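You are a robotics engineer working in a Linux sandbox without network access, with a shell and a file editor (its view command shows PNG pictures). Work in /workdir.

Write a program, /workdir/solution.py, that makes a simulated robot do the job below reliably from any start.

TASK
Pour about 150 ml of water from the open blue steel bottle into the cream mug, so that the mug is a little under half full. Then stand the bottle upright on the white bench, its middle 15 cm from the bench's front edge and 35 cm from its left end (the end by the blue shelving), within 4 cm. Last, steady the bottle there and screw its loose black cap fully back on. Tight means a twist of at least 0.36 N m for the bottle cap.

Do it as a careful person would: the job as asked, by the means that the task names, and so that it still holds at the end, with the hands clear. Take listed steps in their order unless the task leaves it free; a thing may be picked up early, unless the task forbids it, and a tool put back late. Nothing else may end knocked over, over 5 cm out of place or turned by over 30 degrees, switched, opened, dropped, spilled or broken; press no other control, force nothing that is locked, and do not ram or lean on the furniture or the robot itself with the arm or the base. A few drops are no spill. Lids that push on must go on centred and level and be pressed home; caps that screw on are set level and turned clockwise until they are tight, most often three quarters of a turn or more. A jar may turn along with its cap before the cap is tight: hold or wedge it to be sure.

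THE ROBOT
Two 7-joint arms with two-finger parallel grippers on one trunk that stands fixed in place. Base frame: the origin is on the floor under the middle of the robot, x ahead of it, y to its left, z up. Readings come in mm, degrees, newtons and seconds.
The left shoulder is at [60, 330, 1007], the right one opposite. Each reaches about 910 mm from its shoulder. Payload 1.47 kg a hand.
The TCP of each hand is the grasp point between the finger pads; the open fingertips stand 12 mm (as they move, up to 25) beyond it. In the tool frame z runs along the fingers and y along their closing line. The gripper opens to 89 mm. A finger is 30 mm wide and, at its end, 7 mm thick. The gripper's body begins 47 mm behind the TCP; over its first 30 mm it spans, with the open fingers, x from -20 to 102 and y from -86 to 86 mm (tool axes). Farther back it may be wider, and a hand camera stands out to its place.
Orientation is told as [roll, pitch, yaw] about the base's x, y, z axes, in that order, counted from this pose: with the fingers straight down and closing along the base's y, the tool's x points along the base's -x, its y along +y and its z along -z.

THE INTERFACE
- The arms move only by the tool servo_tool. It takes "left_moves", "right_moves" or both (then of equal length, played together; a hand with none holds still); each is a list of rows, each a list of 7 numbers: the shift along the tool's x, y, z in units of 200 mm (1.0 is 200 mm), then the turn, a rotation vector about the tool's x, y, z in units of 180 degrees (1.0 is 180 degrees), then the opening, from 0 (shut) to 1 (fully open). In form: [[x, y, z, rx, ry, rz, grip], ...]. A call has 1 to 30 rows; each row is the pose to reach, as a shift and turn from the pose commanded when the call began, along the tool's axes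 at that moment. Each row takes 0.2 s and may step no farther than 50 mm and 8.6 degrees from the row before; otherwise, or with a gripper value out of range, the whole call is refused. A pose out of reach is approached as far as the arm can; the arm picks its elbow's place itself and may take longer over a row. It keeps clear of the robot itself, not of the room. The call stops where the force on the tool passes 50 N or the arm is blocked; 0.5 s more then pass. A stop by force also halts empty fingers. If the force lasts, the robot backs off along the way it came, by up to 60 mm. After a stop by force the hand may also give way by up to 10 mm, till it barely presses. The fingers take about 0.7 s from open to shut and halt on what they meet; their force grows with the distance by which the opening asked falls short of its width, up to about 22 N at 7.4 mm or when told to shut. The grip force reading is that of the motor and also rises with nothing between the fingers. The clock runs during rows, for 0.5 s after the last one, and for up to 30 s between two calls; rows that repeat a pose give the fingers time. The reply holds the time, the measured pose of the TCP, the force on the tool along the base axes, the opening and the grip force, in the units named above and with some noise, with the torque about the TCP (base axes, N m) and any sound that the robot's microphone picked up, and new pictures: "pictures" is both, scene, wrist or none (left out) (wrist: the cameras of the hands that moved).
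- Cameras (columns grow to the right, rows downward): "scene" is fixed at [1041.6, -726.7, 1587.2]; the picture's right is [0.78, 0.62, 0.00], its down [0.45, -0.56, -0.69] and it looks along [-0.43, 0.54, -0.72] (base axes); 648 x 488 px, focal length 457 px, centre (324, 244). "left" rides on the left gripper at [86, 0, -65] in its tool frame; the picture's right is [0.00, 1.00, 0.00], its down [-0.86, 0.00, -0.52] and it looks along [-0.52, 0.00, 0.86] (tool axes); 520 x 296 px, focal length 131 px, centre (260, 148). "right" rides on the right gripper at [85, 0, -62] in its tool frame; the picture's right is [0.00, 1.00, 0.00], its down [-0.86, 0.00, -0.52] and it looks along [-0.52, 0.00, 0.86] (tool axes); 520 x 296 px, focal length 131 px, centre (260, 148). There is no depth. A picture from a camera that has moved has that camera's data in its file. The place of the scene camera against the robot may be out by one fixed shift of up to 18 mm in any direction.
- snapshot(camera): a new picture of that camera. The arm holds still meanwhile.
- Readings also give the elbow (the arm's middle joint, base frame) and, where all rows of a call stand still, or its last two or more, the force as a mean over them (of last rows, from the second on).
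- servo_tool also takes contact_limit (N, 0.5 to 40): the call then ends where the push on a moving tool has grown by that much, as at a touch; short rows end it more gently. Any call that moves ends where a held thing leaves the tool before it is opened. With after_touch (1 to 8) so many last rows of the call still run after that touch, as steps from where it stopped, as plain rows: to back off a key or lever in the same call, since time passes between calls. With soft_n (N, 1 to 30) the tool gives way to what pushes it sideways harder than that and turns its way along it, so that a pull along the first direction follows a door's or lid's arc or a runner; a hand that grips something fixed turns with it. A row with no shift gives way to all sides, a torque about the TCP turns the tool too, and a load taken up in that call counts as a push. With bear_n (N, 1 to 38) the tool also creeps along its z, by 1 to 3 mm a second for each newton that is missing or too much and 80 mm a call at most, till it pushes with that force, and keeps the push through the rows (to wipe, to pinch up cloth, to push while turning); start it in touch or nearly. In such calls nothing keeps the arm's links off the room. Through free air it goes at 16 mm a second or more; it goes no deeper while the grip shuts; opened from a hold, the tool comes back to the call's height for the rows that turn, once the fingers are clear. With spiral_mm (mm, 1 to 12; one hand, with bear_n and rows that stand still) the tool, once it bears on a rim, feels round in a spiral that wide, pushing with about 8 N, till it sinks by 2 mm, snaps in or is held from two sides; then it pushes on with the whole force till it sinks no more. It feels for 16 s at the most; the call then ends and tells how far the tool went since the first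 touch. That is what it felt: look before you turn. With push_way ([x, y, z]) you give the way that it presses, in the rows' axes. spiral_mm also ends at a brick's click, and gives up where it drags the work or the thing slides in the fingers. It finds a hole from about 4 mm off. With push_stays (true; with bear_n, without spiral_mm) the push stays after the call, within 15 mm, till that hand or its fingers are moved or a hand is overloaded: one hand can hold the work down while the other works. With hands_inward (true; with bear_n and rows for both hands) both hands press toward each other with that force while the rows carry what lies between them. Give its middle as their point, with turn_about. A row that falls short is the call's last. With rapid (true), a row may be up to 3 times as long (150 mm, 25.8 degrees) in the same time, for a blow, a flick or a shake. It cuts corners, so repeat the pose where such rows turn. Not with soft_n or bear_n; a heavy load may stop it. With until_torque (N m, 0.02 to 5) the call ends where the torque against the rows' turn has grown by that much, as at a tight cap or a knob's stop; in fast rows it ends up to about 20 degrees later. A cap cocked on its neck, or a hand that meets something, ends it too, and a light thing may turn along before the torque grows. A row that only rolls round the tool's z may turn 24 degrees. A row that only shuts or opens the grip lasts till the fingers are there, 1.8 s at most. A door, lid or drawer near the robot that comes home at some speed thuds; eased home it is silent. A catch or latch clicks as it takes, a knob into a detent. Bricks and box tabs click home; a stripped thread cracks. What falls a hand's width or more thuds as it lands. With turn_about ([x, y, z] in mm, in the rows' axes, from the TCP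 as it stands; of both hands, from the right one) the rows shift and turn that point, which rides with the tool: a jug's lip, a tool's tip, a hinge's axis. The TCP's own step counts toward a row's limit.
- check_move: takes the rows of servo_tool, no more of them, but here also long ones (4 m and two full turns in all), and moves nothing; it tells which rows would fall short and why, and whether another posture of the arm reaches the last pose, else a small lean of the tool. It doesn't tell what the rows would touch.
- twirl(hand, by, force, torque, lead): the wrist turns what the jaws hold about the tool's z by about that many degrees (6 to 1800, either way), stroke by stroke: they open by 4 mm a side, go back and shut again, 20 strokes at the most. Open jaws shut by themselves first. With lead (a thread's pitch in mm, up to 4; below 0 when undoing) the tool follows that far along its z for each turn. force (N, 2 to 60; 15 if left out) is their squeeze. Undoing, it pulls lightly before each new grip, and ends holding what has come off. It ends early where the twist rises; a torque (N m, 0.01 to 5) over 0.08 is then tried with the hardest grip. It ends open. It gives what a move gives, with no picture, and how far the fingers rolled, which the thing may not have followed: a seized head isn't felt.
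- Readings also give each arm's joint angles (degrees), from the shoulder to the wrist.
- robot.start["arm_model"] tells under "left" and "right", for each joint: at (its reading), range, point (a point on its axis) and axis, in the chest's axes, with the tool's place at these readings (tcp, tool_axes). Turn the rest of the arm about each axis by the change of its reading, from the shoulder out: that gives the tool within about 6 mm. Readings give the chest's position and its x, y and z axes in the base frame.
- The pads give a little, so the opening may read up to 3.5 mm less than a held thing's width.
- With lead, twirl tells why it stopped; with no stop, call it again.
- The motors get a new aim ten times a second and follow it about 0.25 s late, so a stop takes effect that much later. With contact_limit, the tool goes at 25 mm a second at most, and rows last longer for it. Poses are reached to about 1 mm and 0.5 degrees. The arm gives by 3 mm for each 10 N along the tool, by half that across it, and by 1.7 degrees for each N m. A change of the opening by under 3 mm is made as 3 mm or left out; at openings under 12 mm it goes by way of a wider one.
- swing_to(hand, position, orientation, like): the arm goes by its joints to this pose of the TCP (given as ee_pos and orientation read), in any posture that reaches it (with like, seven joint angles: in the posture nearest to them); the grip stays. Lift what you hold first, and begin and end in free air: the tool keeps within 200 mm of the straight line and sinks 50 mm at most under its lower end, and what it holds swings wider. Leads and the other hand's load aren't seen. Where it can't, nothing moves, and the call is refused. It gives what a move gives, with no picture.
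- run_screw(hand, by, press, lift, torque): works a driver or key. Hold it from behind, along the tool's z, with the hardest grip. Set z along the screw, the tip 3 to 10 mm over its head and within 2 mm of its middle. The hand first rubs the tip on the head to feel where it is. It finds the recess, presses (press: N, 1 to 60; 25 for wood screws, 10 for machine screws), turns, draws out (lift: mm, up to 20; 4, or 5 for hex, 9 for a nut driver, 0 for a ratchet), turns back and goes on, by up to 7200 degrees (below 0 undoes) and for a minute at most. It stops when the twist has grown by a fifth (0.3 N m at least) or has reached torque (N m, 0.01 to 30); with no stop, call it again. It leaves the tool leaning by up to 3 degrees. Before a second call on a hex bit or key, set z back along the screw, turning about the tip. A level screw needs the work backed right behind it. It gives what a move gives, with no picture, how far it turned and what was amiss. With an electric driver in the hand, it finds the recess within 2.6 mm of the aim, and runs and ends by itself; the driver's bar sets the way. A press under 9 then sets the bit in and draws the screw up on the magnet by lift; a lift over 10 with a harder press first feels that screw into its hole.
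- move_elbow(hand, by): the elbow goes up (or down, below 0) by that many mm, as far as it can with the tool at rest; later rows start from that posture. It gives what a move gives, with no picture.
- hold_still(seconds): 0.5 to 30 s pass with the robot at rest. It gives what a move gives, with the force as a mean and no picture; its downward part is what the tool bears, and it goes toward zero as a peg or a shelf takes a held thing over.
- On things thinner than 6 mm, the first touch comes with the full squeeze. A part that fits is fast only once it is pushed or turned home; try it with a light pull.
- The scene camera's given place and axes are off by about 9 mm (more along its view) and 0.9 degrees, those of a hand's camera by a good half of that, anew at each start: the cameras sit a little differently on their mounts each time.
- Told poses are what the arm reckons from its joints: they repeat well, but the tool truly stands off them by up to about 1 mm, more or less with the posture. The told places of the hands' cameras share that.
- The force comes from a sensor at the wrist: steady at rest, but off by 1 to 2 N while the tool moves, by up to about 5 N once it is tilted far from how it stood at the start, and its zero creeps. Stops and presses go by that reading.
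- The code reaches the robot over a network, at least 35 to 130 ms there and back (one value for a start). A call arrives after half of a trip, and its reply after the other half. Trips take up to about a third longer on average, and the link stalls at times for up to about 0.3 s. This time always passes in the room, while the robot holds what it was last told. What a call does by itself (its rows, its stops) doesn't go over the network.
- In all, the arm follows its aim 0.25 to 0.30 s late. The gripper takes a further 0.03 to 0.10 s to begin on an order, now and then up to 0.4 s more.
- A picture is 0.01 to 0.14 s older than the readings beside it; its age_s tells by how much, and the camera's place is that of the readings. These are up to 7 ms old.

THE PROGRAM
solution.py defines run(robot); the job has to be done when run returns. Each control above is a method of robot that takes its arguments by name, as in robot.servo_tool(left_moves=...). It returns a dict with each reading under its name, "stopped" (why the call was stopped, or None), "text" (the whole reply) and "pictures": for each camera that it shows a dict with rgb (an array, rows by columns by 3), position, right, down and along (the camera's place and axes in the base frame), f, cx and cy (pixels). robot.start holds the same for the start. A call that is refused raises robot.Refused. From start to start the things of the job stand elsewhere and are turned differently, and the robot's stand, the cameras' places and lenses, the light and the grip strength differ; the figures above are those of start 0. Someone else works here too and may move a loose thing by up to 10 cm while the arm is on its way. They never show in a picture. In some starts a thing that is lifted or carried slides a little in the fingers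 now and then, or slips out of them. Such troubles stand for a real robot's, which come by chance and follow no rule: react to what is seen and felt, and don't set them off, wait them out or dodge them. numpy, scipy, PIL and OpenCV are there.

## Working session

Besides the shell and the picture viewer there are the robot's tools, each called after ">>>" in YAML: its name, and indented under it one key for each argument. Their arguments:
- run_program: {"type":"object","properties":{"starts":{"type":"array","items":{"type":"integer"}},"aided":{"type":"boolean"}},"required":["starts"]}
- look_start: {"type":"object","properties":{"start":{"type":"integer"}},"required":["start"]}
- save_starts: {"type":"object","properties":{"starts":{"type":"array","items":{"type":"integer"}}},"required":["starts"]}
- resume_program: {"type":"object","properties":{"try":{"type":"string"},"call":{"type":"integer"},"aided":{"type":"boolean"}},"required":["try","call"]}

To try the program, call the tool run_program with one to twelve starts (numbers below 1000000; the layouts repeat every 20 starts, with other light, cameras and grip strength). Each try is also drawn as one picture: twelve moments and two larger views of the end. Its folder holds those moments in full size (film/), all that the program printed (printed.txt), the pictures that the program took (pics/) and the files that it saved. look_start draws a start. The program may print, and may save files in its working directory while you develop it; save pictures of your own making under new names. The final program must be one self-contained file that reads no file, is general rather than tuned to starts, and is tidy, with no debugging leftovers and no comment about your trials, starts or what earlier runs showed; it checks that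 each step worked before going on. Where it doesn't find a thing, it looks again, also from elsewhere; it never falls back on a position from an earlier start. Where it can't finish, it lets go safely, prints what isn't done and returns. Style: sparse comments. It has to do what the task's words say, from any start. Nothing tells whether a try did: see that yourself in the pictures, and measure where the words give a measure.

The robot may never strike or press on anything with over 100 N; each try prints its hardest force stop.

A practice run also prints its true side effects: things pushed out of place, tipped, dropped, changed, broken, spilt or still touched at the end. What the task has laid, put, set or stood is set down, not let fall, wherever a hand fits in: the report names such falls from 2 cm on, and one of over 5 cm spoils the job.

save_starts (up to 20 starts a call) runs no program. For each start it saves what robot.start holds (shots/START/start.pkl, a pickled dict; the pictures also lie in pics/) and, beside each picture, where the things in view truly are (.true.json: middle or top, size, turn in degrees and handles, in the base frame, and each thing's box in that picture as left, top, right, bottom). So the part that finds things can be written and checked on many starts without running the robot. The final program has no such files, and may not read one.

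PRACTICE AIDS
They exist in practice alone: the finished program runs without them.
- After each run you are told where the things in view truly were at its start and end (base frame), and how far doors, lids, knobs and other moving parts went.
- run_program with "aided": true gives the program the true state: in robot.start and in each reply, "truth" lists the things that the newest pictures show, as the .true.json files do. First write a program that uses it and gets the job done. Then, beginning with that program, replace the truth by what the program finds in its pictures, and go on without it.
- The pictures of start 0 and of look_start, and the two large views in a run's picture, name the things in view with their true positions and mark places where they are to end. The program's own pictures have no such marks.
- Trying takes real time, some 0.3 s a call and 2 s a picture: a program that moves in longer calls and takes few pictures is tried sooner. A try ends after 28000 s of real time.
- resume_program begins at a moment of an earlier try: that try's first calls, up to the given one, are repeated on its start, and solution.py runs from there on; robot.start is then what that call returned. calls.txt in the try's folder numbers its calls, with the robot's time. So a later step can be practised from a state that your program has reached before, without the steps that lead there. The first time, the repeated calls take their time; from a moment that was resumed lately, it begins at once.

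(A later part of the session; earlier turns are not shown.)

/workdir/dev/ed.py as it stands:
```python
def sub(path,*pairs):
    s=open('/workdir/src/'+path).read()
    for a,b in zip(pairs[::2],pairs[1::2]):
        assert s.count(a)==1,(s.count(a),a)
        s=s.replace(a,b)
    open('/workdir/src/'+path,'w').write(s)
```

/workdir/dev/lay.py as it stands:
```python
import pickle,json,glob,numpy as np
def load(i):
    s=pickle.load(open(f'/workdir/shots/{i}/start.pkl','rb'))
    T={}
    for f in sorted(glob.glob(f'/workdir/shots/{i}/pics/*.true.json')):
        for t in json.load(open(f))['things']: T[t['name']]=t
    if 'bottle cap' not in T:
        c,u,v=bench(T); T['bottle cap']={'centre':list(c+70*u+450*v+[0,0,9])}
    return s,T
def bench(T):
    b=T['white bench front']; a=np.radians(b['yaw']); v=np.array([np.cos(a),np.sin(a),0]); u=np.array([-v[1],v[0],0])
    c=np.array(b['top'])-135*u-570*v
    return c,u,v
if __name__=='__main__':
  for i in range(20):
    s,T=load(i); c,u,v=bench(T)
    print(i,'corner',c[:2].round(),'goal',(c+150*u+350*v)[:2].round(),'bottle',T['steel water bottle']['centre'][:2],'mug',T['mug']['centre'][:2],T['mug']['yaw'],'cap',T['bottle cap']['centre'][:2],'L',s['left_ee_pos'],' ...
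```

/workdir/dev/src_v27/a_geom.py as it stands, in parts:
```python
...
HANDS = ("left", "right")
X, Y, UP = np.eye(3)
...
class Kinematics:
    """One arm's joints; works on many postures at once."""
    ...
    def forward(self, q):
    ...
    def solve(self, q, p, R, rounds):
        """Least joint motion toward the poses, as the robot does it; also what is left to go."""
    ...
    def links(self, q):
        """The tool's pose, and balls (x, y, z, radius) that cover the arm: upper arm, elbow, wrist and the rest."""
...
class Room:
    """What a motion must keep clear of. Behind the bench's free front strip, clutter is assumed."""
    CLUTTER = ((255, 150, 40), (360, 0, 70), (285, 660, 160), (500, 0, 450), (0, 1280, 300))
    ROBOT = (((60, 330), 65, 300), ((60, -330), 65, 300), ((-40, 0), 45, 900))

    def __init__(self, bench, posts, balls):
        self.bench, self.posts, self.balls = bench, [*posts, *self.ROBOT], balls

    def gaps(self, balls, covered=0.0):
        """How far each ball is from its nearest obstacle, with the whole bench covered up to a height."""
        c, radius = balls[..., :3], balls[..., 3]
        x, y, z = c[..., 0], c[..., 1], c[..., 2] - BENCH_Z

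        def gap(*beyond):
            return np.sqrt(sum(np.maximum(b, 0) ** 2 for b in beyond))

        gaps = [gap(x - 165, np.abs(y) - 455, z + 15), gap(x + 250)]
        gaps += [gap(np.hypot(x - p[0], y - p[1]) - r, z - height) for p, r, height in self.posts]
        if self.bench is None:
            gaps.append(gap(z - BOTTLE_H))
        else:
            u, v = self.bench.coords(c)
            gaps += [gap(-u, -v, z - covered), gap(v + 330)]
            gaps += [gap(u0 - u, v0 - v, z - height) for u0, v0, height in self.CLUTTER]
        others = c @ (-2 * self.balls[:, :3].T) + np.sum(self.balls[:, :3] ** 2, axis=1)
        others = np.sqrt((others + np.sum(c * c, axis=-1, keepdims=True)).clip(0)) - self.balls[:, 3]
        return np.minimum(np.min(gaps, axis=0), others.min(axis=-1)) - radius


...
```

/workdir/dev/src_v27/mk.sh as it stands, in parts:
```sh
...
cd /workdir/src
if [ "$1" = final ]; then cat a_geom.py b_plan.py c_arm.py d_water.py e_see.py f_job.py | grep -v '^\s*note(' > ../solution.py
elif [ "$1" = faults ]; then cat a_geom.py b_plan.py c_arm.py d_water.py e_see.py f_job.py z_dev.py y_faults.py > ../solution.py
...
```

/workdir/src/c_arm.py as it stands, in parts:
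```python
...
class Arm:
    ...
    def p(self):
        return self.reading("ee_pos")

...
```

```bash
cd /workdir/runs/029_start5033; python3 - <<'E'
L=open('trace.txt').read().split('\n')
import re
for i,l in enumerate(L):
    m=re.search(r"\} ([0-9.]+) \(",l)
    if m and (235<float(m.group(1))<262 or 338<float(m.group(1))<362 or 455<float(m.group(1))<470): print(i,l[:260])
E
grep -n -A8 '^steady' notes.txt | cut -c1-200 | head -50; head -30 calls.txt
```

```text
192 servo_tool {} 235.8 ('l', [520.3, 49.8, 816.4], [-0.1, 0.2, -0.5], 45.6) ('r', [359.8, -450.9, 1177.2], [-0.1, -0.1, -0.5], 88.8)  
194 servo_tool {} 237.4 ('l', [520.0, 49.0, 891.8], [0.0, 0.3, -0.4], 45.6) ('r', [359.8, -450.9, 1177.2], [0.0, -0.1, -0.5], 88.8)  
195 servo_tool {} 239.2 ('l', [520.8, 49.2, 1024.8], [-0.1, 0.3, -0.6], 45.6) ('r', [359.8, -450.9, 1177.2], [-0.1, 0.0, -0.3], 88.8)  
196 servo_tool {} 242.0 ('l', [563.3, 182.3, 1019.7], [0.0, 0.0, -0.3], 45.6) ('r', [359.8, -450.9, 1177.2], [-0.1, 0.1, -0.1], 88.8)  
197 servo_tool {} 243.5 ('l', [563.3, 182.0, 1020.0], [-0.2, 0.0, -0.5], 45.6) ('r', [359.8, -450.9, 1177.2], [-0.1, 0.0, -0.1], 88.8)  
198 swing_to {'hand': 'right'} 245.1 ('l', [563.4, 182.1, 1019.9], [-0.3, 0.1, -0.3], 45.6) ('r', [396.4, -351.6, 1257.6], [-0.2, 0.2, -0.4], 88.8)  
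199 swing_to {'hand': 'right'} 247.4 ('l', [563.1, 181.7, 1019.9], [-0.1, 0.0, -0.4], 45.6) ('r', [429.4, -180.5, 1267.0], [-0.4, 0.2, -0.1], 88.8)  
200 swing_to {'hand': 'right'} 249.0 ('l', [563.2, 182.0, 1019.8], [-0.1, 0.0, -0.4], 45.6) ('r', [432.3, 16.4, 1161.1], [-0.5, 0.6, -0.4], 88.8)  
201 servo_tool {'contact_limit': 12} 251.6 ('l', [563.1, 181.8, 1040.0], [0.0, 0.1, -0.4], 45.6) ('r', [432.5, 15.4, 1161.7], [-0.5, 0.4, -0.4], 88.8)  
202 servo_tool {} 252.4 ('l', [563.1, 181.9, 1039.7], [-0.1, 0.1, -0.5], 45.6) ('r', [432.5, 15.4, 1161.8], [-0.5, 0.5, -0.3], 88.8)  
203 servo_tool {} 253.8 ('l', [520.6, 194.1, 1100.1], [0.1, 0.3, -0.3], 45.6) ('r', [432.5, 15.5, 1161.7], [-0.5, 0.4, -0.3], 88.8)  
204 swing_to {'hand': 'right'} 255.2 ('l', [520.6, 193.6, 1100.1], [-0.5, 0.2, 0.0], 45.6) ('r', [440.2, -284.2, 1226.0], [-0.4, 0.2, 0.1], 88.8)  
205 swing_to {'hand': 'right'} 256.6 ('l', [520.6, 193.5, 1100.1], [0.0, 0.3, -0.4], 45.6) ('r', [359.6, -450.5, 1176.9], [-0.1, 0.3, -0.3], 88.8)  
206 servo_tool {} 257.4 ('l', [520.4, 194.2, 1100.1], [0.0, 0.3, -0.3], 45.6) ('r', [360.4, -450.3, 1177.1], [-0.2, 0.3, 0.0], 88.8)  
207 servo_tool {} 260.0 ('l', [511.0, 245.9, 1025.1], [-0.1, 0.1, -0.3], 45.6) ('r', [360.3, -450.4, 1177.0], [0.0, 0.1, -0.1], 88.8)  
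208 servo_tool {} 261.8 ('l', [511.0, 244.7, 891.1], [-0.2, 0.1, -0.1], 45.6) ('r', [360.3, -450.5, 1177.0], [0.3, 0.4, -0.2], 88.8)  
262 servo_tool {} 339.4 ('l', [509.8, 244.5, 1025.0], [0.1, 0.2, -0.6], 45.6) ('r', [359.3, -450.1, 1177.0], [0.0, 0.2, -0.3], 88.8)  
263 servo_tool {} 343.2 ('l', [554.8, 132.9, 1019.4], [-0.2, 0.4, -0.4], 45.6) ('r', [359.3, -450.0, 1177.0], [0.0, 0.1, -0.2], 88.8)  
264 servo_tool {} 344.8 ('l', [554.6, 133.0, 1019.2], [-0.3, 0.2, -0.3], 45.6) ('r', [359.4, -450.1, 1177.0], [0.1, 0.1, -0.2], 88.8)  
265 swing_to {'hand': 'right'} 346.2 ('l', [554.6, 133.4, 1019.2], [-0.1, 0.2, -0.4], 45.6) ('r', [399.5, -360.0, 1254.8], [-0.1, 0.4, 0.1], 88.8)  
266 swing_to {'hand': 'right'} 347.9 ('l', [554.5, 133.3, 1019.2], [0.0, -0.2, -0.5], 45.6) ('r', [430.2, -201.9, 1285.1], [0.0, 0.0, -0.2], 88.8)  
267 swing_to {'hand': 'right'} 349.4 ('l', [554.5, 133.3, 1019.2], [0.0, 0.0, -0.3], 45.6) ('r', [427.0, -8.0, 1228.8], [-0.3, 0.5, -0.4], 88.8)  
268 swing_to {'hand': 'right'} 351.1 ('l', [554.5, 133.2, 1019.2], [0.0, 0.0, -0.4], 45.6) ('r', [361.6, 164.9, 1100.1], [-0.5, 1.0, 0.0], 88.8)  
269 servo_tool {} 352.0 ('l', [554.6, 133.0, 1019.2], [0.1, 0.1, -0.4], 45.6) ('r', [360.8, 164.8, 1099.7], [-0.3, 0.4, -0.1], 88.8)  
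272 servo_tool {'contact_limit': 6} 354.5 ('l', [554.6, 133.0, 1019.2], [0.1, -0.1, -0.5], 45.6) ('r', [361.1, 164.5, 1071.2], [-0.6, 0.8, -0.3], 88.8)  
273 servo_tool {} 355.5 ('l', [554.6, 133.0, 1019.2], [0.2, 0.0, -0.4], 45.6) ('r', [361.2, 164.7, 1071.1], [-0.5, 0.6, -0.3], 88.8)  
274 servo_tool {} 356.3 ('l', [554.6, 133.0, 1019.2], [0.1, -0.1, -0.4], 45.6) ('r', [361.2, 164.7, 1071.2], [-0.6, 0.7, -0.3], 88.8)  
275 servo_tool {} 357.3 ('l', [554.6, 133.0, 1019.2], [0.2, -0.1, -0.4], 45.6) ('r', [361.1, 164.7, 1099.6], [-0.6, 0.4, -0.2], 88.8)  
276 servo_tool {'contact_limit': 12} 359.9 ('l', [554.3, 132.9, 1039.6], [0.1, 0.2, -0.4], 45.6) ('r', [361.2, 164.6, 1099.8], [-0.5, 0.6, -0.3], 88.8)  
277 servo_tool {} 360.6 ('l', [554.4, 133.0, 1039.7], [0.0, 0.0, -0.5], 45.6) ('r', [361.2, 164.6, 1099.8], [-0.5, 0.6, -0.3], 88.8)  
341 servo_tool {} 456.5 ('l', [562.7, 119.0, 1018.7], [0.0, 0.0, -0.1], 45.6) ('r', [360.1, -449.1, 1177.0], [0.3, 0.2, -0.3], 88.8)  
342 servo_tool {} 458.1 ('l', [562.6, 119.2, 1018.9], [0.0, 0.2, -0.1], 45.6) ('r', [360.1, -449.1, 1177.0], [0.2, 0.2, -0.3], 88.8)  
343 swing_to {'hand': 'right'} 459.6 ('l', [562.8, 119.3, 1018.8], [-0.1, 0.0, -0.3], 45.6) ('r', [390.8, -358.2, 1267.2], [0.0, 0.3, -0.3], 88.8)  
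344 swing_to {'hand': 'right'} 461.1 ('l', [562.8, 119.3, 1018.8], [-0.1, -0.1, -0.4], 45.6) ('r', [417.9, -196.8, 1298.8], [0.0, 0.0, -0.8], 88.8)  
345 swing_to {'hand': 'right'} 462.7 ('l', [562.8, 119.3, 1018.7], [0.0, -0.1, -0.5], 45.6) ('r', [418.1, -2.7, 1236.5], [-0.6, 0.3, -0.4], 88.8)  
346 swing_to {'hand': 'right'} 464.4 ('l', [562.8, 119.1, 1018.7], [-0.2, -0.1, -0.4], 45.6) ('r', [360.5, 164.9, 1099.7], [-0.6, 0.5, -0.5], 88.8)  
347 servo_tool {} 465.2 ('l', [562.9, 119.0, 1018.7], [-0.1, 0.0, -0.4], 45.6) ('r', [361.1, 164.5, 1100.4], [-0.5, 0.4, -0.4], 88.8)  
350 servo_tool {'contact_limit': 6} 467.7 ('l', [562.9, 119.0, 1018.7], [-0.1, 0.0, -0.5], 45.6) ('r', [362.5, 164.9, 1068.4], [-0.5, 0.3, -0.2], 88.8)  
351 servo_tool {} 468.7 ('l', [562.9, 119.0, 1018.7], [-0.1, 0.0, -0.4], 45.6) ('r', [362.5, 164.9, 1068.6], [-0.4, 0.4, -0.2], 88.8)  
352 servo_tool {} 469.5 ('l', [562.9, 119.0, 1018.7], [-0.1, 0.0, -0.5], 45.6) ('r', [362.4, 165.0, 1068.5], [-0.4, 0.4, -0.3], 88.8)  
90:steady 0.61 -3.45 240.0 970.0 [  56.38   31.85   31.87  112.44 -102.29  100.84  138.75] 140.0 [  8.81  -1.98 -10.49   0.02   2.93  -0.27  -2.22]
91-   swung 5 13 1 4 [70.0, -35.0, -23.0, 105.0, -55.0, 115.0, 21.0] [65.0, -34.0, -21.0, 105.0, -54.0, 113.0, 19.0]
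92-   swung 3 3 2 4 [65.0, -13.0, -5.0, 107.0, -71.0, 111.0, 60.0] [62.0, -13.0, -2.0, 107.0, -70.0, 110.0, 60.0]
93-   swung 0 1 3 4 [61.0, 10.0, 14.0, 110.0, -87.0, 106.0, 99.0] [61.0, 10.0, 14.0, 110.0, -87.0, 106.0, 100.0]
94-SETBACK swing_to was refused: it found no way there; nothing moved 249.0
95-   swung 4 5 1 2 [58.0, -17.0, -13.0, 107.0, -58.0, 108.0, 78.0] [54.0, -18.0, -10.0, 108.0, -57.0, 107.0, 78.0]
96-   swung 1 7 2 2 [54.0, -44.0, -41.0, 104.0, -29.0, 110.0, 57.0] [56.0, -45.0, -41.0, 104.0, -30.0, 110.0, 58.0]
97-tour left 5
98-   swung 0 1 1 2 [-0.0, -5.0, 20.0, 96.0, 6.0, 88.0, -34.0] [-0.0, -5.0, 20.0, 96.0, 6.0, 88.0, -34.0]
--
120:steady 0.62 -3.36 240.0 1100.0 [ 54.92  16.99  32.46 110.52 -97.64  94.82 124.62] -160.0 [ 2.67 -1.51 -3.62 -0.26  1.69 -0.34 -1.21]
121-   swung 5 14 1 4 [66.0, -36.0, -23.0, 105.0, -52.0, 112.0, 14.0] [61.0, -35.0, -21.0, 105.0, -50.0, 110.0, 13.0]
122-   swung 2 4 2 4 [62.0, -19.0, -4.0, 107.0, -67.0, 106.0, 51.0] [60.0, -18.0, -3.0, 106.0, -67.0, 106.0, 51.0]
123-   swung 5 2 3 4 [59.0, -1.0, 14.0, 109.0, -83.0, 100.0, 88.0] [63.0, -0.0, 10.0, 108.0, -82.0, 101.0, 88.0]
124-   swung 1 1 4 4 [55.0, 17.0, 32.0, 111.0, -98.0, 95.0, 125.0] [56.0, 17.0, 32.0, 110.0, -98.0, 95.0, 125.0]
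125-   find mug 1 [ 490.37 -181.09  760.01] 57 49 100 True
126-   find bottle 1 [602.66 151.1  759.92] 61 91 89 True
127-SETBACK the right arm fell short 354.5
128-   swung 7 2 1 3 [43.0, 1.0, 12.0, 109.0, -69.0, 97.0, 96.0] [37.0, 2.0, 19.0, 109.0, -69.0, 97.0, 96.0]
--
156:steady 0.62 -3.34 240.0 1100.0 [ 49.93  18.06  38.35 110.56 -99.    96.51 124.42] -140.0 [ 0.64  0.17 -0.56 -0.35 -0.21  0.32  0.07]
157-   swung 4 13 1 4 [67.0, -37.0, -21.0, 104.0, -54.0, 114.0, 16.0] [63.0, -36.0, -20.0, 104.0, -52.0, 112.0, 15.0]
158-   swung 2 4 2 4 [61.0, -19.0, -1.0, 106.0, -69.0, 108.0, 52.0] [59.0, -19.0, 0.0, 106.0, -68.0, 108.0, 52.0]
159-   swung 6 2 3 4 [56.0, -0.0, 18.0, 108.0, -84.0, 102.0, 88.0] [62.0, -0.0, 12.0, 108.0, -84.0, 103.0, 88.0]
160-   swung 1 2 4 4 [50.0, 18.0, 38.0, 111.0, -99.0, 97.0, 124.0] [51.0, 18.0, 38.0, 110.0, -99.0, 96.0, 124.0]
161-   find mug 1 [ 490.35 -181.06  760.01] 58 48 100 True
162-   find bottle 1 [602.94 151.25 759.91] 65 96 89 True
163-SETBACK the right arm fell short 467.7
164-   swung 0 1 1 4 [19.0, 5.0, 36.0, 109.0, -69.0, 98.0, 127.0] [18.0, 5.0, 37.0, 109.0, -70.0, 98.0, 127.0]
--
193:steady 0.81 11.66 240.0 1100.0 [  18.48  -11.54   55.12  134.69 -101.84   62.23  133.39] -140.0 [ 0.28 -0.32 -0.52  0.    0.2  -0.37  0.03]
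194-   swung 1 2 1 5 [6.0, -24.0, -2.0, 112.0, -26.0, 92.0, -20.0] [5.0, -23.0, -1.0, 112.0, -26.0, 92.0, -20.0]
195-   swung 2 3 2 5 [9.0, -21.0, 12.0, 118.0, -45.0, 85.0, 18.0] [7.0, -20.0, 14.0, 118.0, -45.0, 85.0, 18.0]
196-   swung 3 4 3 5 [12.0, -18.0, 27.0, 123.0, -64.0, 77.0, 57.0] [9.0, -18.0, 29.0, 123.0, -63.0, 77.0, 56.0]
197-   swung 1 2 4 5 [15.0, -15.0, 41.0, 129.0, -83.0, 70.0, 95.0] [14.0, -15.0, 42.0, 129.0, -83.0, 70.0, 95.0]
198-   swung 3 4 5 5 [18.0, -12.0, 55.0, 135.0, -102.0, 62.0, 133.0] [21.0, -11.0, 52.0, 135.0, -102.0, 63.0, 133.0]
199-   find mug 1 [ 490.24 -180.88  760.01] 56 49 100 True
200-   find bottle 1 [602.15 151.71 759.93] 59 91 88 True
201-   find bottle 1 [602.32 151.69 759.86] 66 88 96 True
1 2.0 s swing_to
2 3.6 s servo_tool
3 3.6 s snapshot
4 5.2 s swing_to
5 6.6 s swing_to
6 7.4 s servo_tool
7 7.5 s snapshot
8 9.7 s servo_tool
9 9.8 s snapshot
10 12.4 s servo_tool
11 12.5 s snapshot
12 15.1 s servo_tool
13 15.2 s snapshot
14 17.4 s servo_tool
15 17.5 s snapshot
16 19.3 s swing_to
17 20.1 s servo_tool
18 20.1 s snapshot
19 21.7 s swing_to
20 23.3 s swing_to
21 24.9 s swing_to
22 26.4 s swing_to
23 28.0 s swing_to
24 28.8 s servo_tool
25 28.9 s snapshot
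26 31.2 s servo_tool
27 31.2 s snapshot
28 33.7 s servo_tool
29 33.8 s snapshot
30 36.5 s servo_tool
```

```bash
cd /workdir; diff dev/src_v27/f_job.py src/f_job.py
```

```text
48c48,49
<     def to_bottle(self, hold):
---
>     def to_bottle(self, hold, backs=(STAND_OFF,), tops=(HOVER_Z,)):
>         """Down from one of the heights, at one of the distances from the bottle, and in along the fingers."""
50c51,53
<         routes = self.arm.routes().branch(grasp=bearing(bottle - self.arm.shoulder) + np.arange(-120, 121, 15))
---
>         grasps = bearing(bottle - self.arm.shoulder) + np.arange(-120, 121, 15)
>         routes = self.arm.routes().branch(grasp=grasps, back=backs, top=tops)
>         routes.cost += (routes["back"] - STAND_OFF) / 1000
52c55
<         routes = routes.enter(at_height(p - STAND_OFF * R[..., 2], HOVER_Z), R, room, OPEN_HAND)
---
>         routes = routes.enter(at_height(p - routes["back"][:, None] * R[..., 2], routes["top"]), R, room, OPEN_HAND)
55c58,64
<         return routes.move("grasp", *hold.upright(bottle, routes["grasp"]), self.room("bottle"), OPEN_HAND, 2).best(60)
---
>         return routes.move("grasp", *hold.upright(bottle, routes["grasp"]), self.room("bottle"), OPEN_HAND, 5).best(60)
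> 
>     def off_bottle(self, routes):
>         room, (p, R, _, _) = self.room("bottle"), routes.kin.forward(routes.q)
>         routes = routes.move("away", p - STAND_OFF * R[..., 2], R, room, OPEN_HAND, 2)
>         p, R = routes.pose("away")
>         return routes.move("up", at_height(p, HOVER_Z), R, room, OPEN_HAND, 4)
89d97
<         room = self.room("bottle")
92,96c100,101
<         routes = routes.move("down", *hold.upright(place, routes["stand"]), room, OPEN_HAND, 1)
<         p, R = routes.pose("down")
<         routes = routes.move("away", p - STAND_OFF * R[..., 2], R, room, OPEN_HAND, 2)
<         p, R = routes.pose("away")
<         return routes.move("up", at_height(p, HOVER_Z), R, room, OPEN_HAND, 4)
---
>         routes = routes.move("down", *hold.upright(place, routes["stand"]), self.room("bottle"), OPEN_HAND, 1)
>         return self.off_bottle(routes)
138,146d142
<     def aside(self, routes):
<         """To where the cap waits while the other hand comes in: over the bench, on this arm's side of the spot."""
<         side = np.sign((self.arm.shoulder - self.other.shoulder) @ self.bench.v)
<         routes = routes.branch(swivel=np.arange(-90, 91, 45), inside=(120, 50, -60))
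<         routes.cost += 0.5 * ramp(routes["inside"], 120, -60)
<         place = at_height(self.bench.point(routes["inside"], SPOT[1] + 240 * side), HOVER_Z)
<         R = turn(UP, routes["swivel"]) @ routes.kin.forward(routes.q)[1]
<         return routes.move("aside", place, R, self.room("cap"), CAP_HAND, 8).best(40)
< 
153c149
<         R = tool_axes(routes["yaw"])
---
>         routes.notes["waiting"], R = routes.q, tool_axes(routes["yaw"])
158,162c154,159
<     def to_steady(self, capping):
<         """To a low grip on the bottle that leaves room for the other arm in its capping posture."""
<         routes = self.to_bottle(STEADY_HOLD)
<         routes.cost += routes.strain(routes.q, Room(self.bench, [], self.other.balls(capping.q[0])), OPEN_HAND)
<         return routes
---
>     def to_steady(self, *postures):
>         """To a low grip on the bottle, under the other arm in these postures, and off again once that has gone."""
>         crowded = copy.copy(self)
>         crowded.balls = np.vstack([self.other.balls(q) for q in postures])
>         tops = (HOVER_Z, BENCH_Z + 210, BENCH_Z + 120)
>         return self.off_bottle(crowded.to_bottle(STEADY_HOLD, (STAND_OFF, 170, 240), tops))
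361a359
>         steps = [(above, plan["back"]) for above in (150, 75, 0) if BENCH_Z - hold.foot[0] + above < plan["top"]]
363,365c361,362
<         for above, back, within in ((150, STAND_OFF, 20), (75, STAND_OFF, 20), (0, STAND_OFF, 20),
<                                     (0, 55, 20), (0, 28, 6), (0, 0, 6)):
<             self.sight.follow("bottle", self.sight.look(arm.hand), within)
---
>         for above, back in steps + [(0, back) for back in (STAND_OFF, 55, 28, 0) if back < plan["back"]]:
>             self.sight.follow("bottle", self.sight.look(arm.hand), 20 if back > 30 else 6)
564c561
<         """Into the hand that is to screw it on; if that hand can't get at it, it is shifted first."""
---
>         """To beside the neck; if the hand that is to screw it on can't get at it, it is shifted first."""
566,567c563,564
<             plan = ways.to_neck(ways.aside(ways.to_cap([self.places["cap"]]))).choice()
<             plan.cost += self.ways(ways.other, alone=True).to_steady(plan).choice().cost
---
>             plan = ways.to_neck(ways.to_cap([self.places["cap"]])).choice()
>             plan.cost += self.ways(ways.other, alone=True).to_steady(plan["waiting"], plan.q[0]).choice().cost
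578c575
<         arm.move(*plan.pose("aside"))
---
>         arm.move(*plan.pose("look"), mm=20, deg=5)
580c577
<         return arm
---
>         return arm, plan
622,626c619,624
<     def screw_cap(self, arm):
<         steady, waiting = self.other(arm), (arm.p, arm.R)
<         plan = self.ways(steady).to_steady(self.ways(arm, alone=True).to_neck(arm.routes()).choice()).choice()
<         note("steady", plan.cost, plan["grasp"], plan["posture"])
<         self.grip_bottle(steady, plan, STEADY_HOLD)
---
>     def screw_cap(self):
>         arm, plan = self.fetch_cap()
>         steady = self.other(arm)
>         way_in = self.ways(steady, alone=True).to_steady(arm.reading("joint angles"), plan.q[0]).choice()
>         note("steady", way_in.cost, way_in["grasp"], way_in["back"], way_in["top"], way_in["posture"], plan["yaw"], arm.reading("joint angles") - plan["waiting"])
>         self.grip_bottle(steady, way_in, STEADY_HOLD)
629,630d626
<         plan = self.ways(arm).to_neck(arm.routes()).choice()
<         note("neck", plan.cost, plan["yaw"], plan.q)
638,639c634,635
<         arm.move(*plan.pose("look"))
<         arm.move(*waiting)
---
>         arm.rise()
>         self.park(arm)
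664c660
<         if not self.oriented:
---
>         if not (self.oriented and self.holding("bottle")):
665a662
>         if not self.oriented:
667,669d663
<         for arm in self.arms:
<             if not arm.holds:
<                 self.withdraw(arm)
675c669
<             self.screw_cap(self.holding("cap") or self.fetch_cap())
---
>             self.screw_cap()
```

```bash
cd /workdir/dev; cat > k1.py <<'E'
import sys,pickle,glob,re
sys.path.insert(0,'/workdir/dev')
def note(*a): pass
for f in ('a_geom','b_plan','c_arm'): exec(open(f'/workdir/src/{f}.py').read())
import lay
np.set_printoptions(precision=0,suppress=True,linewidth=200)
st,T=lay.load(0)
K={h:Kinematics(st['arm_model'][h],np.array(st['chest position'])) for h in HANDS}
def entries(d):
    with open(d+'/log.pkl','rb') as f:
        while True:
            try: yield pickle.load(f)
            except EOFError: return
for d in sorted(glob.glob('/workdir/runs/029_*')):
    best=None
    for e in entries(d):
        s=e['state']
        for h in HANDS:
            q=np.array(s[h+'_joint angles'])[None]; p,R,L=K[h].links(q)
            o=(60,330) if h=='right' else (60,-330)
            g=np.hypot(np.hypot(L[0,1:,0]-o[0],L[0,1:,1]-o[1]),(L[0,1:,2]-1007).clip(0))-L[0,1:,3]
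            if best is None or g.min()<best[0]: best=(g.min(),h,g.argmin()+1,L[0,g.argmin()+1],p[0],s['time'])
    print(d[-4:],best)
q=np.array([[56.0, 17.0, 32.0, 110.0, -98.0, 95.0, 125.0]]); p,R,L=K['right'].links(q); q,_=K['right'].solve(q,p-29*UP,R,5); print(K['right'].links(q))
print(K['right'].forward(q)[2]); print(K['left'].point)
E
OMP_NUM_THREADS=1 python3 k1.py
```

```text
5020 (np.float64(203.10887761955462), 'right', np.int64(3), array([176.,  98., 970.,  56.]), array([416., 149., 970.]), 245.2)
5021 (np.float64(472.64088128447554), 'right', np.int64(1), array([ 266., -158., 1135.,   72.]), array([649., 153., 920.]), 204.3)
5022 (np.float64(203.1081251310609), 'right', np.int64(3), array([134.,  82., 929.,  56.]), array([371., 142., 928.]), 265.0)
5023 (np.float64(201.5588481806323), 'right', np.int64(3), array([176., 100., 972.,  56.]), array([416., 151., 970.]), 250.5)
5024 (np.float64(230.51018819327408), 'right', np.int64(3), array([ 224.,   95., 1001.,   56.]), array([ 467.,  125., 1001.]), 266.3)
5025 (np.float64(208.08961055019392), 'right', np.int64(3), array([222., 121., 971.,  56.]), array([463., 165., 970.]), 247.7)
5026 (np.float64(135.87714275375208), 'left', np.int64(3), array([ 243., -273.,  878.,   56.]), array([ 481., -215.,  878.]), 73.7)
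5027 (np.float64(191.02606171525684), 'right', np.int64(3), array([229., 150., 853.,  56.]), array([468., 201., 852.]), 254.4)
5029 (np.float64(228.86534362960236), 'right', np.int64(3), array([322., 218., 882.,  56.]), array([566., 205., 882.]), 202.0)
5031 (np.float64(216.65541111673906), 'left', np.int64(2), array([ 313., -217.,  996.,   60.]), array([ 542., -106.,  954.]), 68.0)
5033 (np.float64(129.97012224492556), 'right', np.int64(3), array([ 117.,  179., 1099.,   56.]), array([ 361.,  164., 1099.]), 352.0)
5036 (np.float64(301.7619281419146), 'right', np.int64(9), array([ 235.,   19., 1055.,   58.]), array([ 560., -198.,  878.]), 203.8)
(array([[ 356.,  169., 1076.]]), array([[[-0., -0.,  1.],
        [-0., -1., -0.],
        [ 1., -0.,  0.]]]), array([[[  87., -264., 1137.,   70.],
        [ 115., -197., 1268.,   72.],
        [ 106.,  121., 1120.,   60.],
        [ 112.,  181., 1074.,   56.],
        [ 162.,  179., 1074.,   50.],
        [ 212.,  176., 1074.,   44.],
        [ 111.,   67., 1161.,   58.],
        [ 115.,   12., 1203.,   58.],
        [ 120.,  -42., 1245.,   58.],
        [ 124.,  -96., 1286.,   58.]]]))
[[[  60. -330. 1007.]
  [  60. -330. 1007.]
  [ 115. -248. 1283.]
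  [ 115. -197. 1268.]
  [ 106.  121. 1120.]
  [ 106.  121. 1120.]
  [ 207.  177. 1074.]]]
[[  60.  330. 1007.]
 [  60.  330. 1007.]
 [ -23.  428. 1270.]
 [  17.  402. 1292.]
 [ 298.  204. 1364.]
 [ 298.  204. 1364.]
 [ 359.  158. 1268.]]
```

View /workdir/runs/029_start5033/film.png

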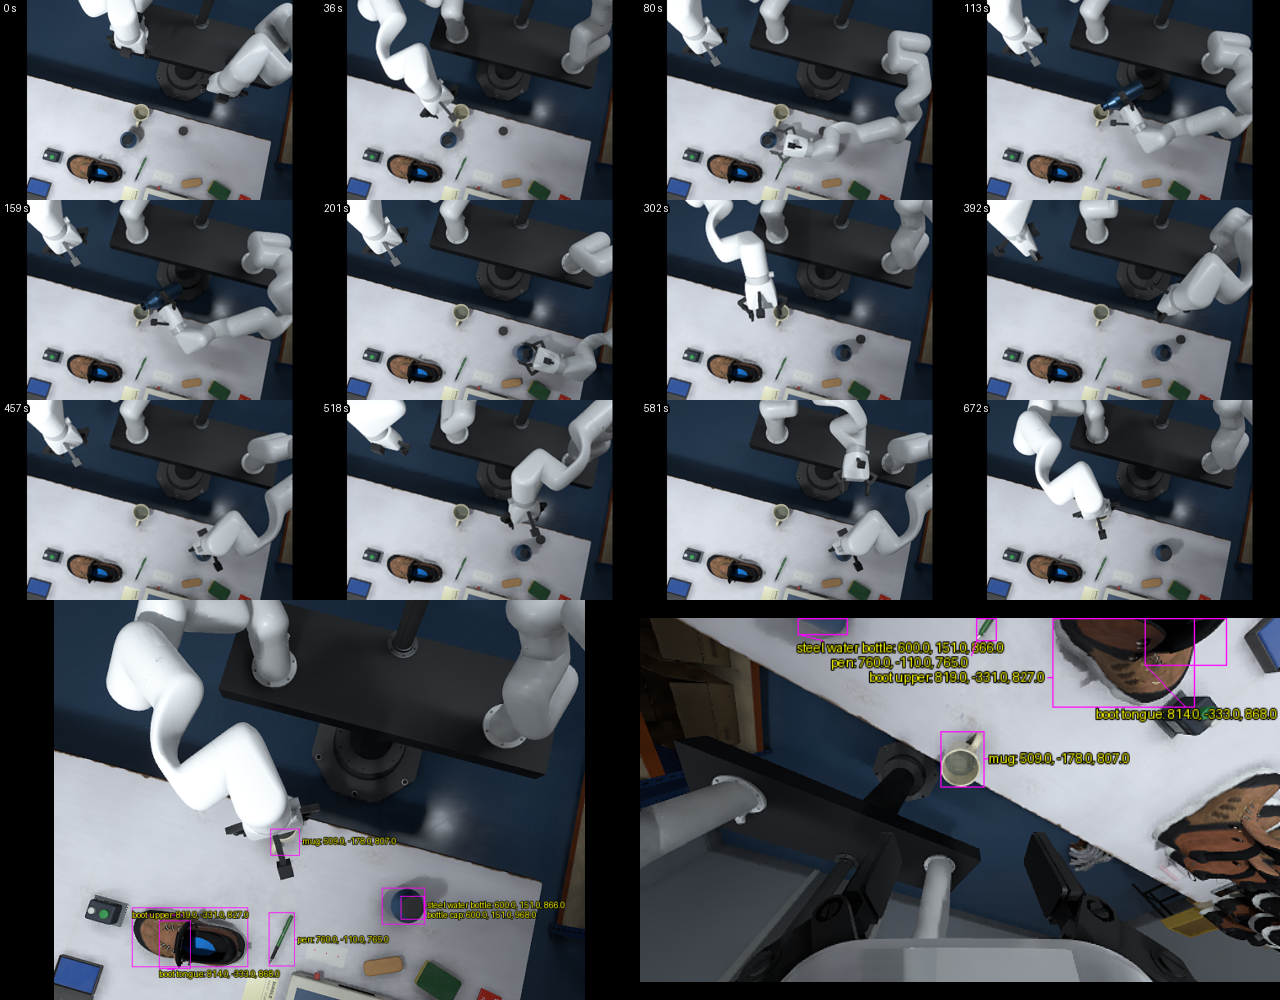

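```bash
cd /workdir/src; grep -n "def ramp" -A4 e_see.py; cp -r /workdir/src /workdir/dev/src_v29; PYTHONPATH=/workdir/dev python3 - <<'E'
from ed import sub
sub('a_geom.py', "ROBOT = (((60, 330), 65, 300), ((60, -330), 65, 300), ((-40, 0), 45, 900))", "ROBOT = (((60, 330), 110, 330), ((60, -330), 110, 330), ((-40, 0), 45, 900))")
E
cd /workdir/dev; (OMP_NUM_THREADS=1 python3 fuzz.py none 0 10 > /tmp/f1.txt &  OMP_NUM_THREADS=1 python3 fuzz.py none 10 20 > /tmp/f2.txt; wait); cat /tmp/f1.txt /tmp/f2.txt
```

```text
5:def ramp(x, zero, one):
6-    return np.clip((x - zero) / (one - zero), 0, 1)
7-
8-
9-class Camera:
ok  none 0 [] ml 147 t 244 gap (8, 'bottle', 221) (37, 'right', 11, 18, 204) cpu 10  [0.5, 1.8] [(1.4, 12, 170.0, 210.0, 200)]
ok  none 1 [] ml 156 t 250 gap (8, 'bottle', 226) (25, 'left', 12, 22, 235) cpu 9  [0.5, 0.7] [(0.5, 84, 170.0, 340.0, -160)]
ok  none 2 [] ml 155 t 249 gap (8, 'bottle', 226) (43, 'right', 22, 13, 225) cpu 10  [0.5, 1.0] [(0.6, 14, 240.0, 340.0, 200)]
ok  none 3 [] ml 154 t 243 gap (8, 'bottle', 220) (42, 'left', 13, 22, 229) cpu 9  [0.5, 1.3] [(0.9, 12, 240.0, 210.0, 200)]
ok  none 4 [] ml 147 t 252 gap (8, 'bottle', 228) (40, 'left', 13, 22, 237) cpu 9  [1.0, 1.3] [(0.8, 7, 240.0, 340.0, -160)]
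ok  none 5 [] ml 147 t 246 gap (8, 'bottle', 222) (41, 'left', 13, 22, 229) cpu 9  [1.1, 1.1] [(0.7, 10, 240.0, 210.0, 200)]
ok  none 6 [] ml 156 t 253 gap (8, 'bottle', 229) (41, 'left', 13, 22, 238) cpu 9  [0.9, 1.3] [(1.0, 9, 240.0, 340.0, 200)]
ok  none 7 [] ml 146 t 241 gap (8, 'bottle', 218) (25, 'left', 13, 22, 227) cpu 9  [0.5, 1.4] [(0.9, 12, 240.0, 210.0, -100)]
ok  none 8 [] ml 155 t 246 gap (8, 'bottle', 224) (43, 'right', 22, 13, 223) cpu 10  [0.5, 1.0] [(0.6, 14, 240.0, 340.0, 200)]
ok  none 9 [] ml 147 t 257 gap (8, 'bottle', 232) (40, 'right', 11, 25, 210) cpu 8  [1.0, 1.0] [(0.8, 87, 170.0, 340.0, -100)]
ok  none 10 [] ml 147 t 236 gap (8, 'bottle', 213) (25, 'left', 13, 22, 222) cpu 10  [0.4, 1.1] [(0.7, 15, 240.0, 210.0, -100)]
ok  none 11 [] ml 155 t 249 gap (8, 'bottle', 226) (27, 'left', 12, 22, 235) cpu 9  [0.5, 1.6] [(0.8, 72, 240.0, 340.0, 200)]
ok  none 12 [] ml 155 t 245 gap (8, 'bottle', 221) (25, 'left', 13, 22, 230) cpu 10  [0.5, 1.3] [(0.9, 12, 240.0, 210.0, -100)]
ok  none 13 [] ml 147 t 250 gap (8, 'bottle', 227) (27, 'left', 12, 22, 236) cpu 9  [1.7, 1.0] [(0.6, 12, 170.0, 340.0, 140)]
ok  none 14 [] ml 147 t 244 gap (8, 'bottle', 220) (25, 'left', 13, 22, 229) cpu 10  [0.6, 1.3] [(0.9, 12, 240.0, 340.0, -100)]
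ok  none 15 [] ml 147 t 243 gap (8, 'bottle', 221) (28, 'left', 13, 22, 227) cpu 10  [0.5, 0.7] [(0.6, 14, 240.0, 340.0, -120)]
ok  none 16 [] ml 146 t 247 gap (8, 'bottle', 222) (24, 'right', 13, 22, 229) cpu 9  [0.9, 1.0] [(0.6, -95, 170.0, 340.0, 160)]
ok  none 17 [] ml 147 t 246 gap (8, 'bottle', 223) (43, 'right', 22, 13, 223) cpu 10  [0.9, 1.0] [(0.6, 14, 240.0, 340.0, 200)]
ok  none 18 [] ml 146 t 238 gap (8, 'bottle', 214) (40, 'left', 13, 22, 223) cpu 10  [0.4, 1.1] [(0.6, 7, 240.0, 210.0, 200)]
ok  none 19 [] ml 147 t 247 gap (8, 'bottle', 224) (42, 'left', 13, 22, 233) cpu 9  [0.4, 1.1] [(0.7, 12, 240.0, 340.0, 200)]
```

```bash
cd /workdir/src; sed -n 1,260p e_see.py
```

```text
# ---------------------------------------------------------------- pictures

def ramp(x, zero, one):
    return np.clip((x - zero) / (one - zero), 0, 1)


class Camera:
    """A camera's colour cast, and how it truly sits against its told place: a shift and a turn in its own axes."""
    DOUBT = np.array([4.0, 4.0, 9.0, 0.5, 0.5, 0.5])

    def __init__(self, free_rows):
        self.mount, self.free_rows, self.calibrated, self.casts = np.zeros(6), free_rows, False, []

    def balance(self, rgb):
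        """The picture with the bench, its commonest bright colour, as 1 in all channels."""
        pixels = rgb[::3, ::3].reshape(-1, 3)
        clean = pixels[pixels.max(axis=1) < 250] + 1
        pale = np.log(clean[clean.min(axis=1) >= 0.6 * np.percentile(clean.min(axis=1), 95)])
        pale -= pale.mean(axis=1, keepdims=True)
        tint = np.median(pale, axis=0)
        for width in (0.06, 0.04, 0.03):
            tint = np.average(pale, axis=0, weights=1 / (1 + np.sum((pale - tint) ** 2, axis=1) / width ** 2) ** 3)
        self.casts.append(np.exp(tint))
        cast = np.median(self.casts, axis=0)
        rgb = np.minimum(rgb / cast, 255 / cast.max())
        return (rgb / np.percentile(rgb.min(axis=2), 92)).astype(np.float32)

    def calibrate(self, views):
        """From pictures of an open hand's camera, taken at several places."""
        self.calibrated = self.match_features(views) > 80
        for view in views:
            view.aim()
        self.match_fingers([view.uncovered() for view in views])
        for view in views:
            view.aim()

    def match_features(self, views):
        """Find the mount at which the rays to the same feature meet; returns for how many they do."""
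        pairs = []
        for (a, rays_a, keys_a), (b, rays_b, keys_b) in itertools.combinations([(v, *v.features()) for v in views], 2):
            if min(len(keys_a), len(keys_b)) < 10 or np.linalg.norm(a.eye - b.eye) < 30:
                continue
            cost = 1 - keys_a @ keys_b.T
            best, two = cost.argmin(axis=1), np.partition(cost, 1, axis=1)
            good = (cost.argmin(axis=0)[best] == np.arange(len(best))) & (two[:, 0] < 0.7 * two[:, 1])
            pairs.append((a, rays_a[good], b, rays_b[best[good]]))

        def misses(mount):
            out = [np.zeros(0)]
            for a, rays_a, b, rays_b in pairs:
                (eye_a, A), (eye_b, B) = a.pose(mount), b.pose(mount)
                base = unit(eye_b - eye_a)
                line_a, line_b = np.cross(base, rays_b @ B.T) @ A, np.cross(rays_a @ A.T, base) @ B
                size = np.sqrt(np.sum(line_a[:, :2] ** 2 + line_b[:, :2] ** 2, axis=1))
                out.append(np.sum(rays_a * line_a, axis=1) / size * a.f)
            return np.concatenate(out)

        near = np.abs(misses(self.mount)) < 8
        for scale in (5, 1.2):
            self.mount = least_squares(lambda m: np.r_[misses(m)[near] / 0.35, m / self.DOUBT], self.mount,
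                                       loss="cauchy", f_scale=scale).x
        return int(np.sum(np.abs(misses(self.mount)) < 1))

    def match_fingers(self, views):
        """Shift the mount so that the open fingers' edges show where they are."""
        x, y, z = 15.7, FULL_GAP / 2 - 0.1, 10.0
        lines = np.array([((1.4 - x, y, -27), (1.4 - x, y, z - 5), -Y), ((-10, y, z), (12, y, z), -Y),
                          ((x, y + 2.5, z), (x, y + 5.5, z), UP), ((x, y + 7, z - 3), (x, y + 7, -5), Y)])
        starts, ends, outward = np.concatenate([lines, lines * (1, -1, 1)]).repeat(10, axis=0).swapaxes(0, 1)
        points = starts + (ends - starts) * np.tile(np.linspace(0, 1, 10), 8)[:, None]
        p, R = views[0].tool
        normals = unit(np.cross(ends - starts, points - (views[0].eye - p) @ R))
        normals *= np.sign(np.sum(normals * outward, axis=1))[:, None]

        def model(shift, view):
            place, axes = view.tool
            return (points + shift) @ axes.T + place, normals @ axes.T, np.linalg.norm(ends - starts, axis=1) / 5, normals

        fit = Fit("finger", views, model, (3, 3, 3), (6, 3, 2))
        note("fingers", fit.x, round(100 * fit.support), self.mount)
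        if fit.support > 0.25:
            self.mount[:3] -= R @ fit.x @ views[0].told[1]


class View:
    """One picture: its geometry, how much each pixel looks like each thing, and where the room is hidden."""

    def __init__(self, picture, camera, robot_balls, tool=None):
        self.camera, self.robot_balls, self.tool, self.f = camera, robot_balls, tool, picture["f"]
        self.centre = np.array([picture["cx"], picture["cy"]]) - 0.5
        self.told = (np.array(picture["position"], float),
                     np.column_stack([picture["right"], picture["down"], picture["along"]]))
        self.raw = np.asarray(picture["rgb"], np.uint8)
        self.rgb = camera.balance(cv2.GaussianBlur(self.raw.astype(np.float32), (0, 0), 0.7))
        red, green, blue = np.moveaxis(np.log(self.rgb + 0.04), 2, 0)
        light, warm = self.light, self.warm = (red + green + blue) / 3, red - blue
        fresh, grey = green - (red + blue) / 2, ramp(np.abs(warm), 0.16, 0.08)
        self.likeness = {
            "bench": grey * ramp(light, -0.85, -0.55),
            "cap": grey * ramp(light, -0.55, -0.85),
            "finger": ramp(light, -0.7, -1.1),
            "bottle": np.maximum(ramp(warm, -0.12, -0.3), ramp(light, -2.2, -2.6) * ramp(warm, 0.0, -0.15)),
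            "mug": ramp(warm, 0.05, 0.14) * ramp(warm, 0.5, 0.38) * ramp(light, -1.5, -1.1) * ramp(fresh, 0.0, 0.03),
        }
        self.contrast = {"bench": light, "cap": -light, "finger": -light, "bottle": -0.6 * red - warm, "mug": 3 * warm}
        self.aim()

    def shade(self, name):
        """A linear mix of the colours that drops at the thing's edge."""
        mixes = {"bench": (1, 1, 1), "bottle": (-1, 0, 0.3), "mug": (0.5, 0.5, -1)}
        return self.rgb @ np.float32(mixes.get(name, (-1, -1, -1)))

    def pose(self, mount):
        eye, axes = self.told
        return eye + axes @ mount[:3], axes @ rotvec(np.radians(mount[3:]))

    def aim(self):
        """Take over the camera's mount, and work out the depth at which each pixel meets the robot."""
        self.eye, self.axes = self.pose(self.camera.mount)
        self.cover = self.uncovered().behind(self.robot_balls).cover
        self.cover[int(self.camera.free_rows * len(self.cover)):] = 0

    def uncovered(self):
        view = copy.copy(self)
        view.cover = np.full(self.raw.shape[:2], 1e4, np.float32)
        return view

    def behind(self, balls):
        """This view without what the balls hide."""
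        view = copy.copy(self)
        rays = self.rays(np.mgrid[:self.raw.shape[1], :self.raw.shape[0]].T).astype(np.float32)
        lengths = np.linalg.norm(rays, axis=2)
        view.cover = self.cover.copy()
        for centre, radius in zip((balls[:, :3] - self.eye) @ self.axes, balls[:, 3]):
            if centre[2] > -radius and centre @ centre > (radius + 8) ** 2:
                along = rays @ centre.astype(np.float32) / lengths
                hit = along > math.sqrt(centre @ centre - radius ** 2)
                view.cover[hit] = np.minimum(view.cover[hit], (along[hit] - radius) / lengths[hit])
        return view

    def rays(self, pixels):
        flat = (pixels - self.centre) / self.f
        return np.concatenate([flat, np.ones_like(flat[..., :1])], axis=-1)

    def project(self, points):
        local = (points - self.eye) @ self.axes
        return local[..., :2] / np.maximum(local[..., 2:], 1.0) * self.f + self.centre, local[..., 2]

    @staticmethod
    def sample(layer, pixels):
        flat = np.clip(pixels, -9, 9999).astype(np.float32).reshape(-1, pixels.shape[-2], 2)
        parts = [cv2.remap(layer, flat[i:i + 30000], None, cv2.INTER_LINEAR) for i in range(0, len(flat), 30000)]
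        return np.concatenate(parts).reshape(pixels.shape[:-1])

    def shows(self, pixels, depth):
        inside = np.all((pixels > 1) & (pixels < np.array(self.raw.shape[1::-1]) - 2), axis=-1)
        return inside & (depth > 10) & (self.sample(self.cover, pixels) > depth)

    def features(self):
        """Rays and descriptors of features, found in the picture as it would look from straight above."""
        size, mm = 640, 1.8
        ahead = self.eye + self.axes[:, 2] * (self.eye[2] - BENCH_Z) / max(-self.axes[2, 2], 0.7)
        corner = at_height(ahead, BENCH_Z) - (size * mm / 2, size * mm / 2, 0)

        def on_bench(at):
            return corner + mm * (at[..., :1] * Y + at[..., 1:] * X)

        pixels, depth = self.project(on_bench(np.mgrid[:size, :size].T))
        grey = cv2.remap(cv2.cvtColor(self.raw, cv2.COLOR_RGB2GRAY), pixels.astype(np.float32), None, cv2.INTER_CUBIC)
        mask = cv2.erode(self.shows(pixels, depth).astype(np.uint8), np.ones((13, 13)))
        sift = cv2.SIFT_create(1500, contrastThreshold=0.02, enable_precise_upscale=True)
        points, keys = sift.detectAndCompute(grey, mask)
        if keys is None:
            return np.zeros((0, 3)), np.zeros((0, 128))
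        rays = self.rays(self.project(on_bench(np.array([point.pt for point in points])))[0])
        return rays, np.sqrt(keys / keys.sum(axis=1, keepdims=True))


# ---------------------------------------------------------------- finding things

class Shape:
    """A round thing, by the heights and radii of its profile."""

    def __init__(self, name, profile, least_score, least_support):
        self.name, self.least_score, self.least_support = name, least_score, least_support
        self.z, self.r = np.array(profile, float).T
        self.slope = np.diff(self.r) / np.diff(self.z)
        self.convex = np.r_[True, np.diff(self.slope) < 0, True]

    def balls(self, foot, frame=np.eye(3)):
        z = np.arange(min(self.r[0] / 2, self.z[-1] / 2), self.z[-1], 22.0)
        return np.c_[foot + z[:, None] * frame[:, 2], np.interp(z, self.z, self.r) + 3]

    def outline(self, eye, count):
        """Points of the outline seen from eye, in the thing's frame; their outward normals; the mm each stands for."""
        away, height = np.hypot(eye[..., :1], eye[..., 1:2]) + 1e-6, eye[..., 2:]
        seen = np.arccos(np.clip((self.r[:-1] + self.slope * (height - self.z[:-1])) / away, -1, 1))
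        seen = np.concatenate([np.pi * (height < 0), seen, np.pi * (height > self.z[-1])], axis=-1)
        angle, z, r = np.repeat(seen, 2, axis=-1)[..., 1:-1], np.repeat(self.z, 2), np.repeat(self.r, 2)
        length = np.hypot(np.diff(z), np.diff(r)) + np.abs(np.diff(angle)) * r[1:]
        length[..., ::2] *= self.convex
        length[..., 1::2] *= np.sin(seen[..., 1:-1]) > 1e-3
        shares = (np.arange(count) + 0.5) / count

        def spread(corners):
            values = corners[..., :-1, None] + np.diff(corners)[..., None] * shares
            return np.tile(values.reshape(values.shape[:-2] + (-1,)), 2)

        angle, z, r = spread(angle), spread(z), spread(r)
        around = np.arctan2(eye[..., 1:2], eye[..., :1]) + angle * np.repeat((1, -1), len(z) // 2)
        radial = np.stack([np.cos(around), np.sin(around), np.zeros_like(around)], axis=-1)
        rise = -(away * np.cos(angle) - r) * np.where(height > z, 1, -1)
        normals = unit(np.abs(height - z)[..., None] * radial + (rise[..., None] + 1e-9) * UP)
        return r[:, None] * radial + z[:, None] * UP, normals, np.tile(np.repeat(length, count, axis=-1), 2) / count

    def match(self, views, feet, frame=np.eye(3), margin=7.0):
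        """For each place, how well the pictures show the thing's colour just inside its outline and not outside."""
        total, weight = np.zeros((2, len(feet)))
        for view in views:
            points, normals, length = self.outline((view.eye - feet) @ frame, 3)
            points, normals = points @ frame.T + feet[:, None], normals @ frame.T
            (inner, depth), (outer, _) = view.project(points - margin * normals), view.project(points + margin * normals)
            share = length / (length.sum(axis=1, keepdims=True) + 1) * view.shows(inner, depth) * view.shows(outer, depth)
            share *= ramp(np.linalg.norm(outer - inner, axis=-1), 0.5, 3.0)
            layer = view.likeness[self.name]
            total += np.sum(share * (view.sample(layer, inner) - view.sample(layer, outer)), axis=1)
            weight += share.sum(axis=1)
        return total / (weight + 0.25)


def edges(view, name, points, normals, reach):
    """Search the picture along each normal for the thing's edge: its offset in mm, its clarity and the mm per pixel."""
    pixels, depth = view.project(points)
    step = view.project(points + normals)[0] - pixels
    mm = 1 / (np.linalg.norm(step, axis=1) + 1e-6)
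    span = float(np.clip(np.median(reach / mm), 2.5, 25))
    offsets = np.arange(-math.ceil(span) - 2.5, math.ceil(span) + 2.6, 0.5)
    line = pixels[:, None] + offsets[:, None] * (step * mm[:, None])[:, None]
    shade, like = view.sample(view.shade(name), line), view.sample(view.likeness[name], line)
    drop = (shade[:, :-2] - shade[:, 2:])[:, 4:-4].clip(0)
    contrast = view.sample(view.contrast[name], line)
    score = (contrast[:, 3:-7] - contrast[:, 7:-3]).clip(0) * like[:, :-10] * (1 - 0.6 * like[:, 10:])
    offsets = offsets[5:-5]
    best = np.argmax(score * np.exp(-0.5 * (offsets / span) ** 2), axis=1)
    found = offsets[best]
    for _ in range(3):
        window = np.exp(-0.5 * (offsets - found[:, None]) ** 2) * (drop ** 2 + 1e-9)
        found = window @ offsets / window.sum(axis=1)
    visible = view.shows(line[:, 3], depth) & view.shows(line[:, -4], depth) & view.shows(pixels[:, None], depth[:, None])[:, 0]
    clarity = ramp(score[np.arange(len(best)), best], 0.08, 0.3)
    return found * mm, clarity, mm, visible


class Fit:
    """Moves a model till its edges lie on those in the pictures.

    model(x, view) gives points, normals, lengths and each point's motion along its normal with x.
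    """
```

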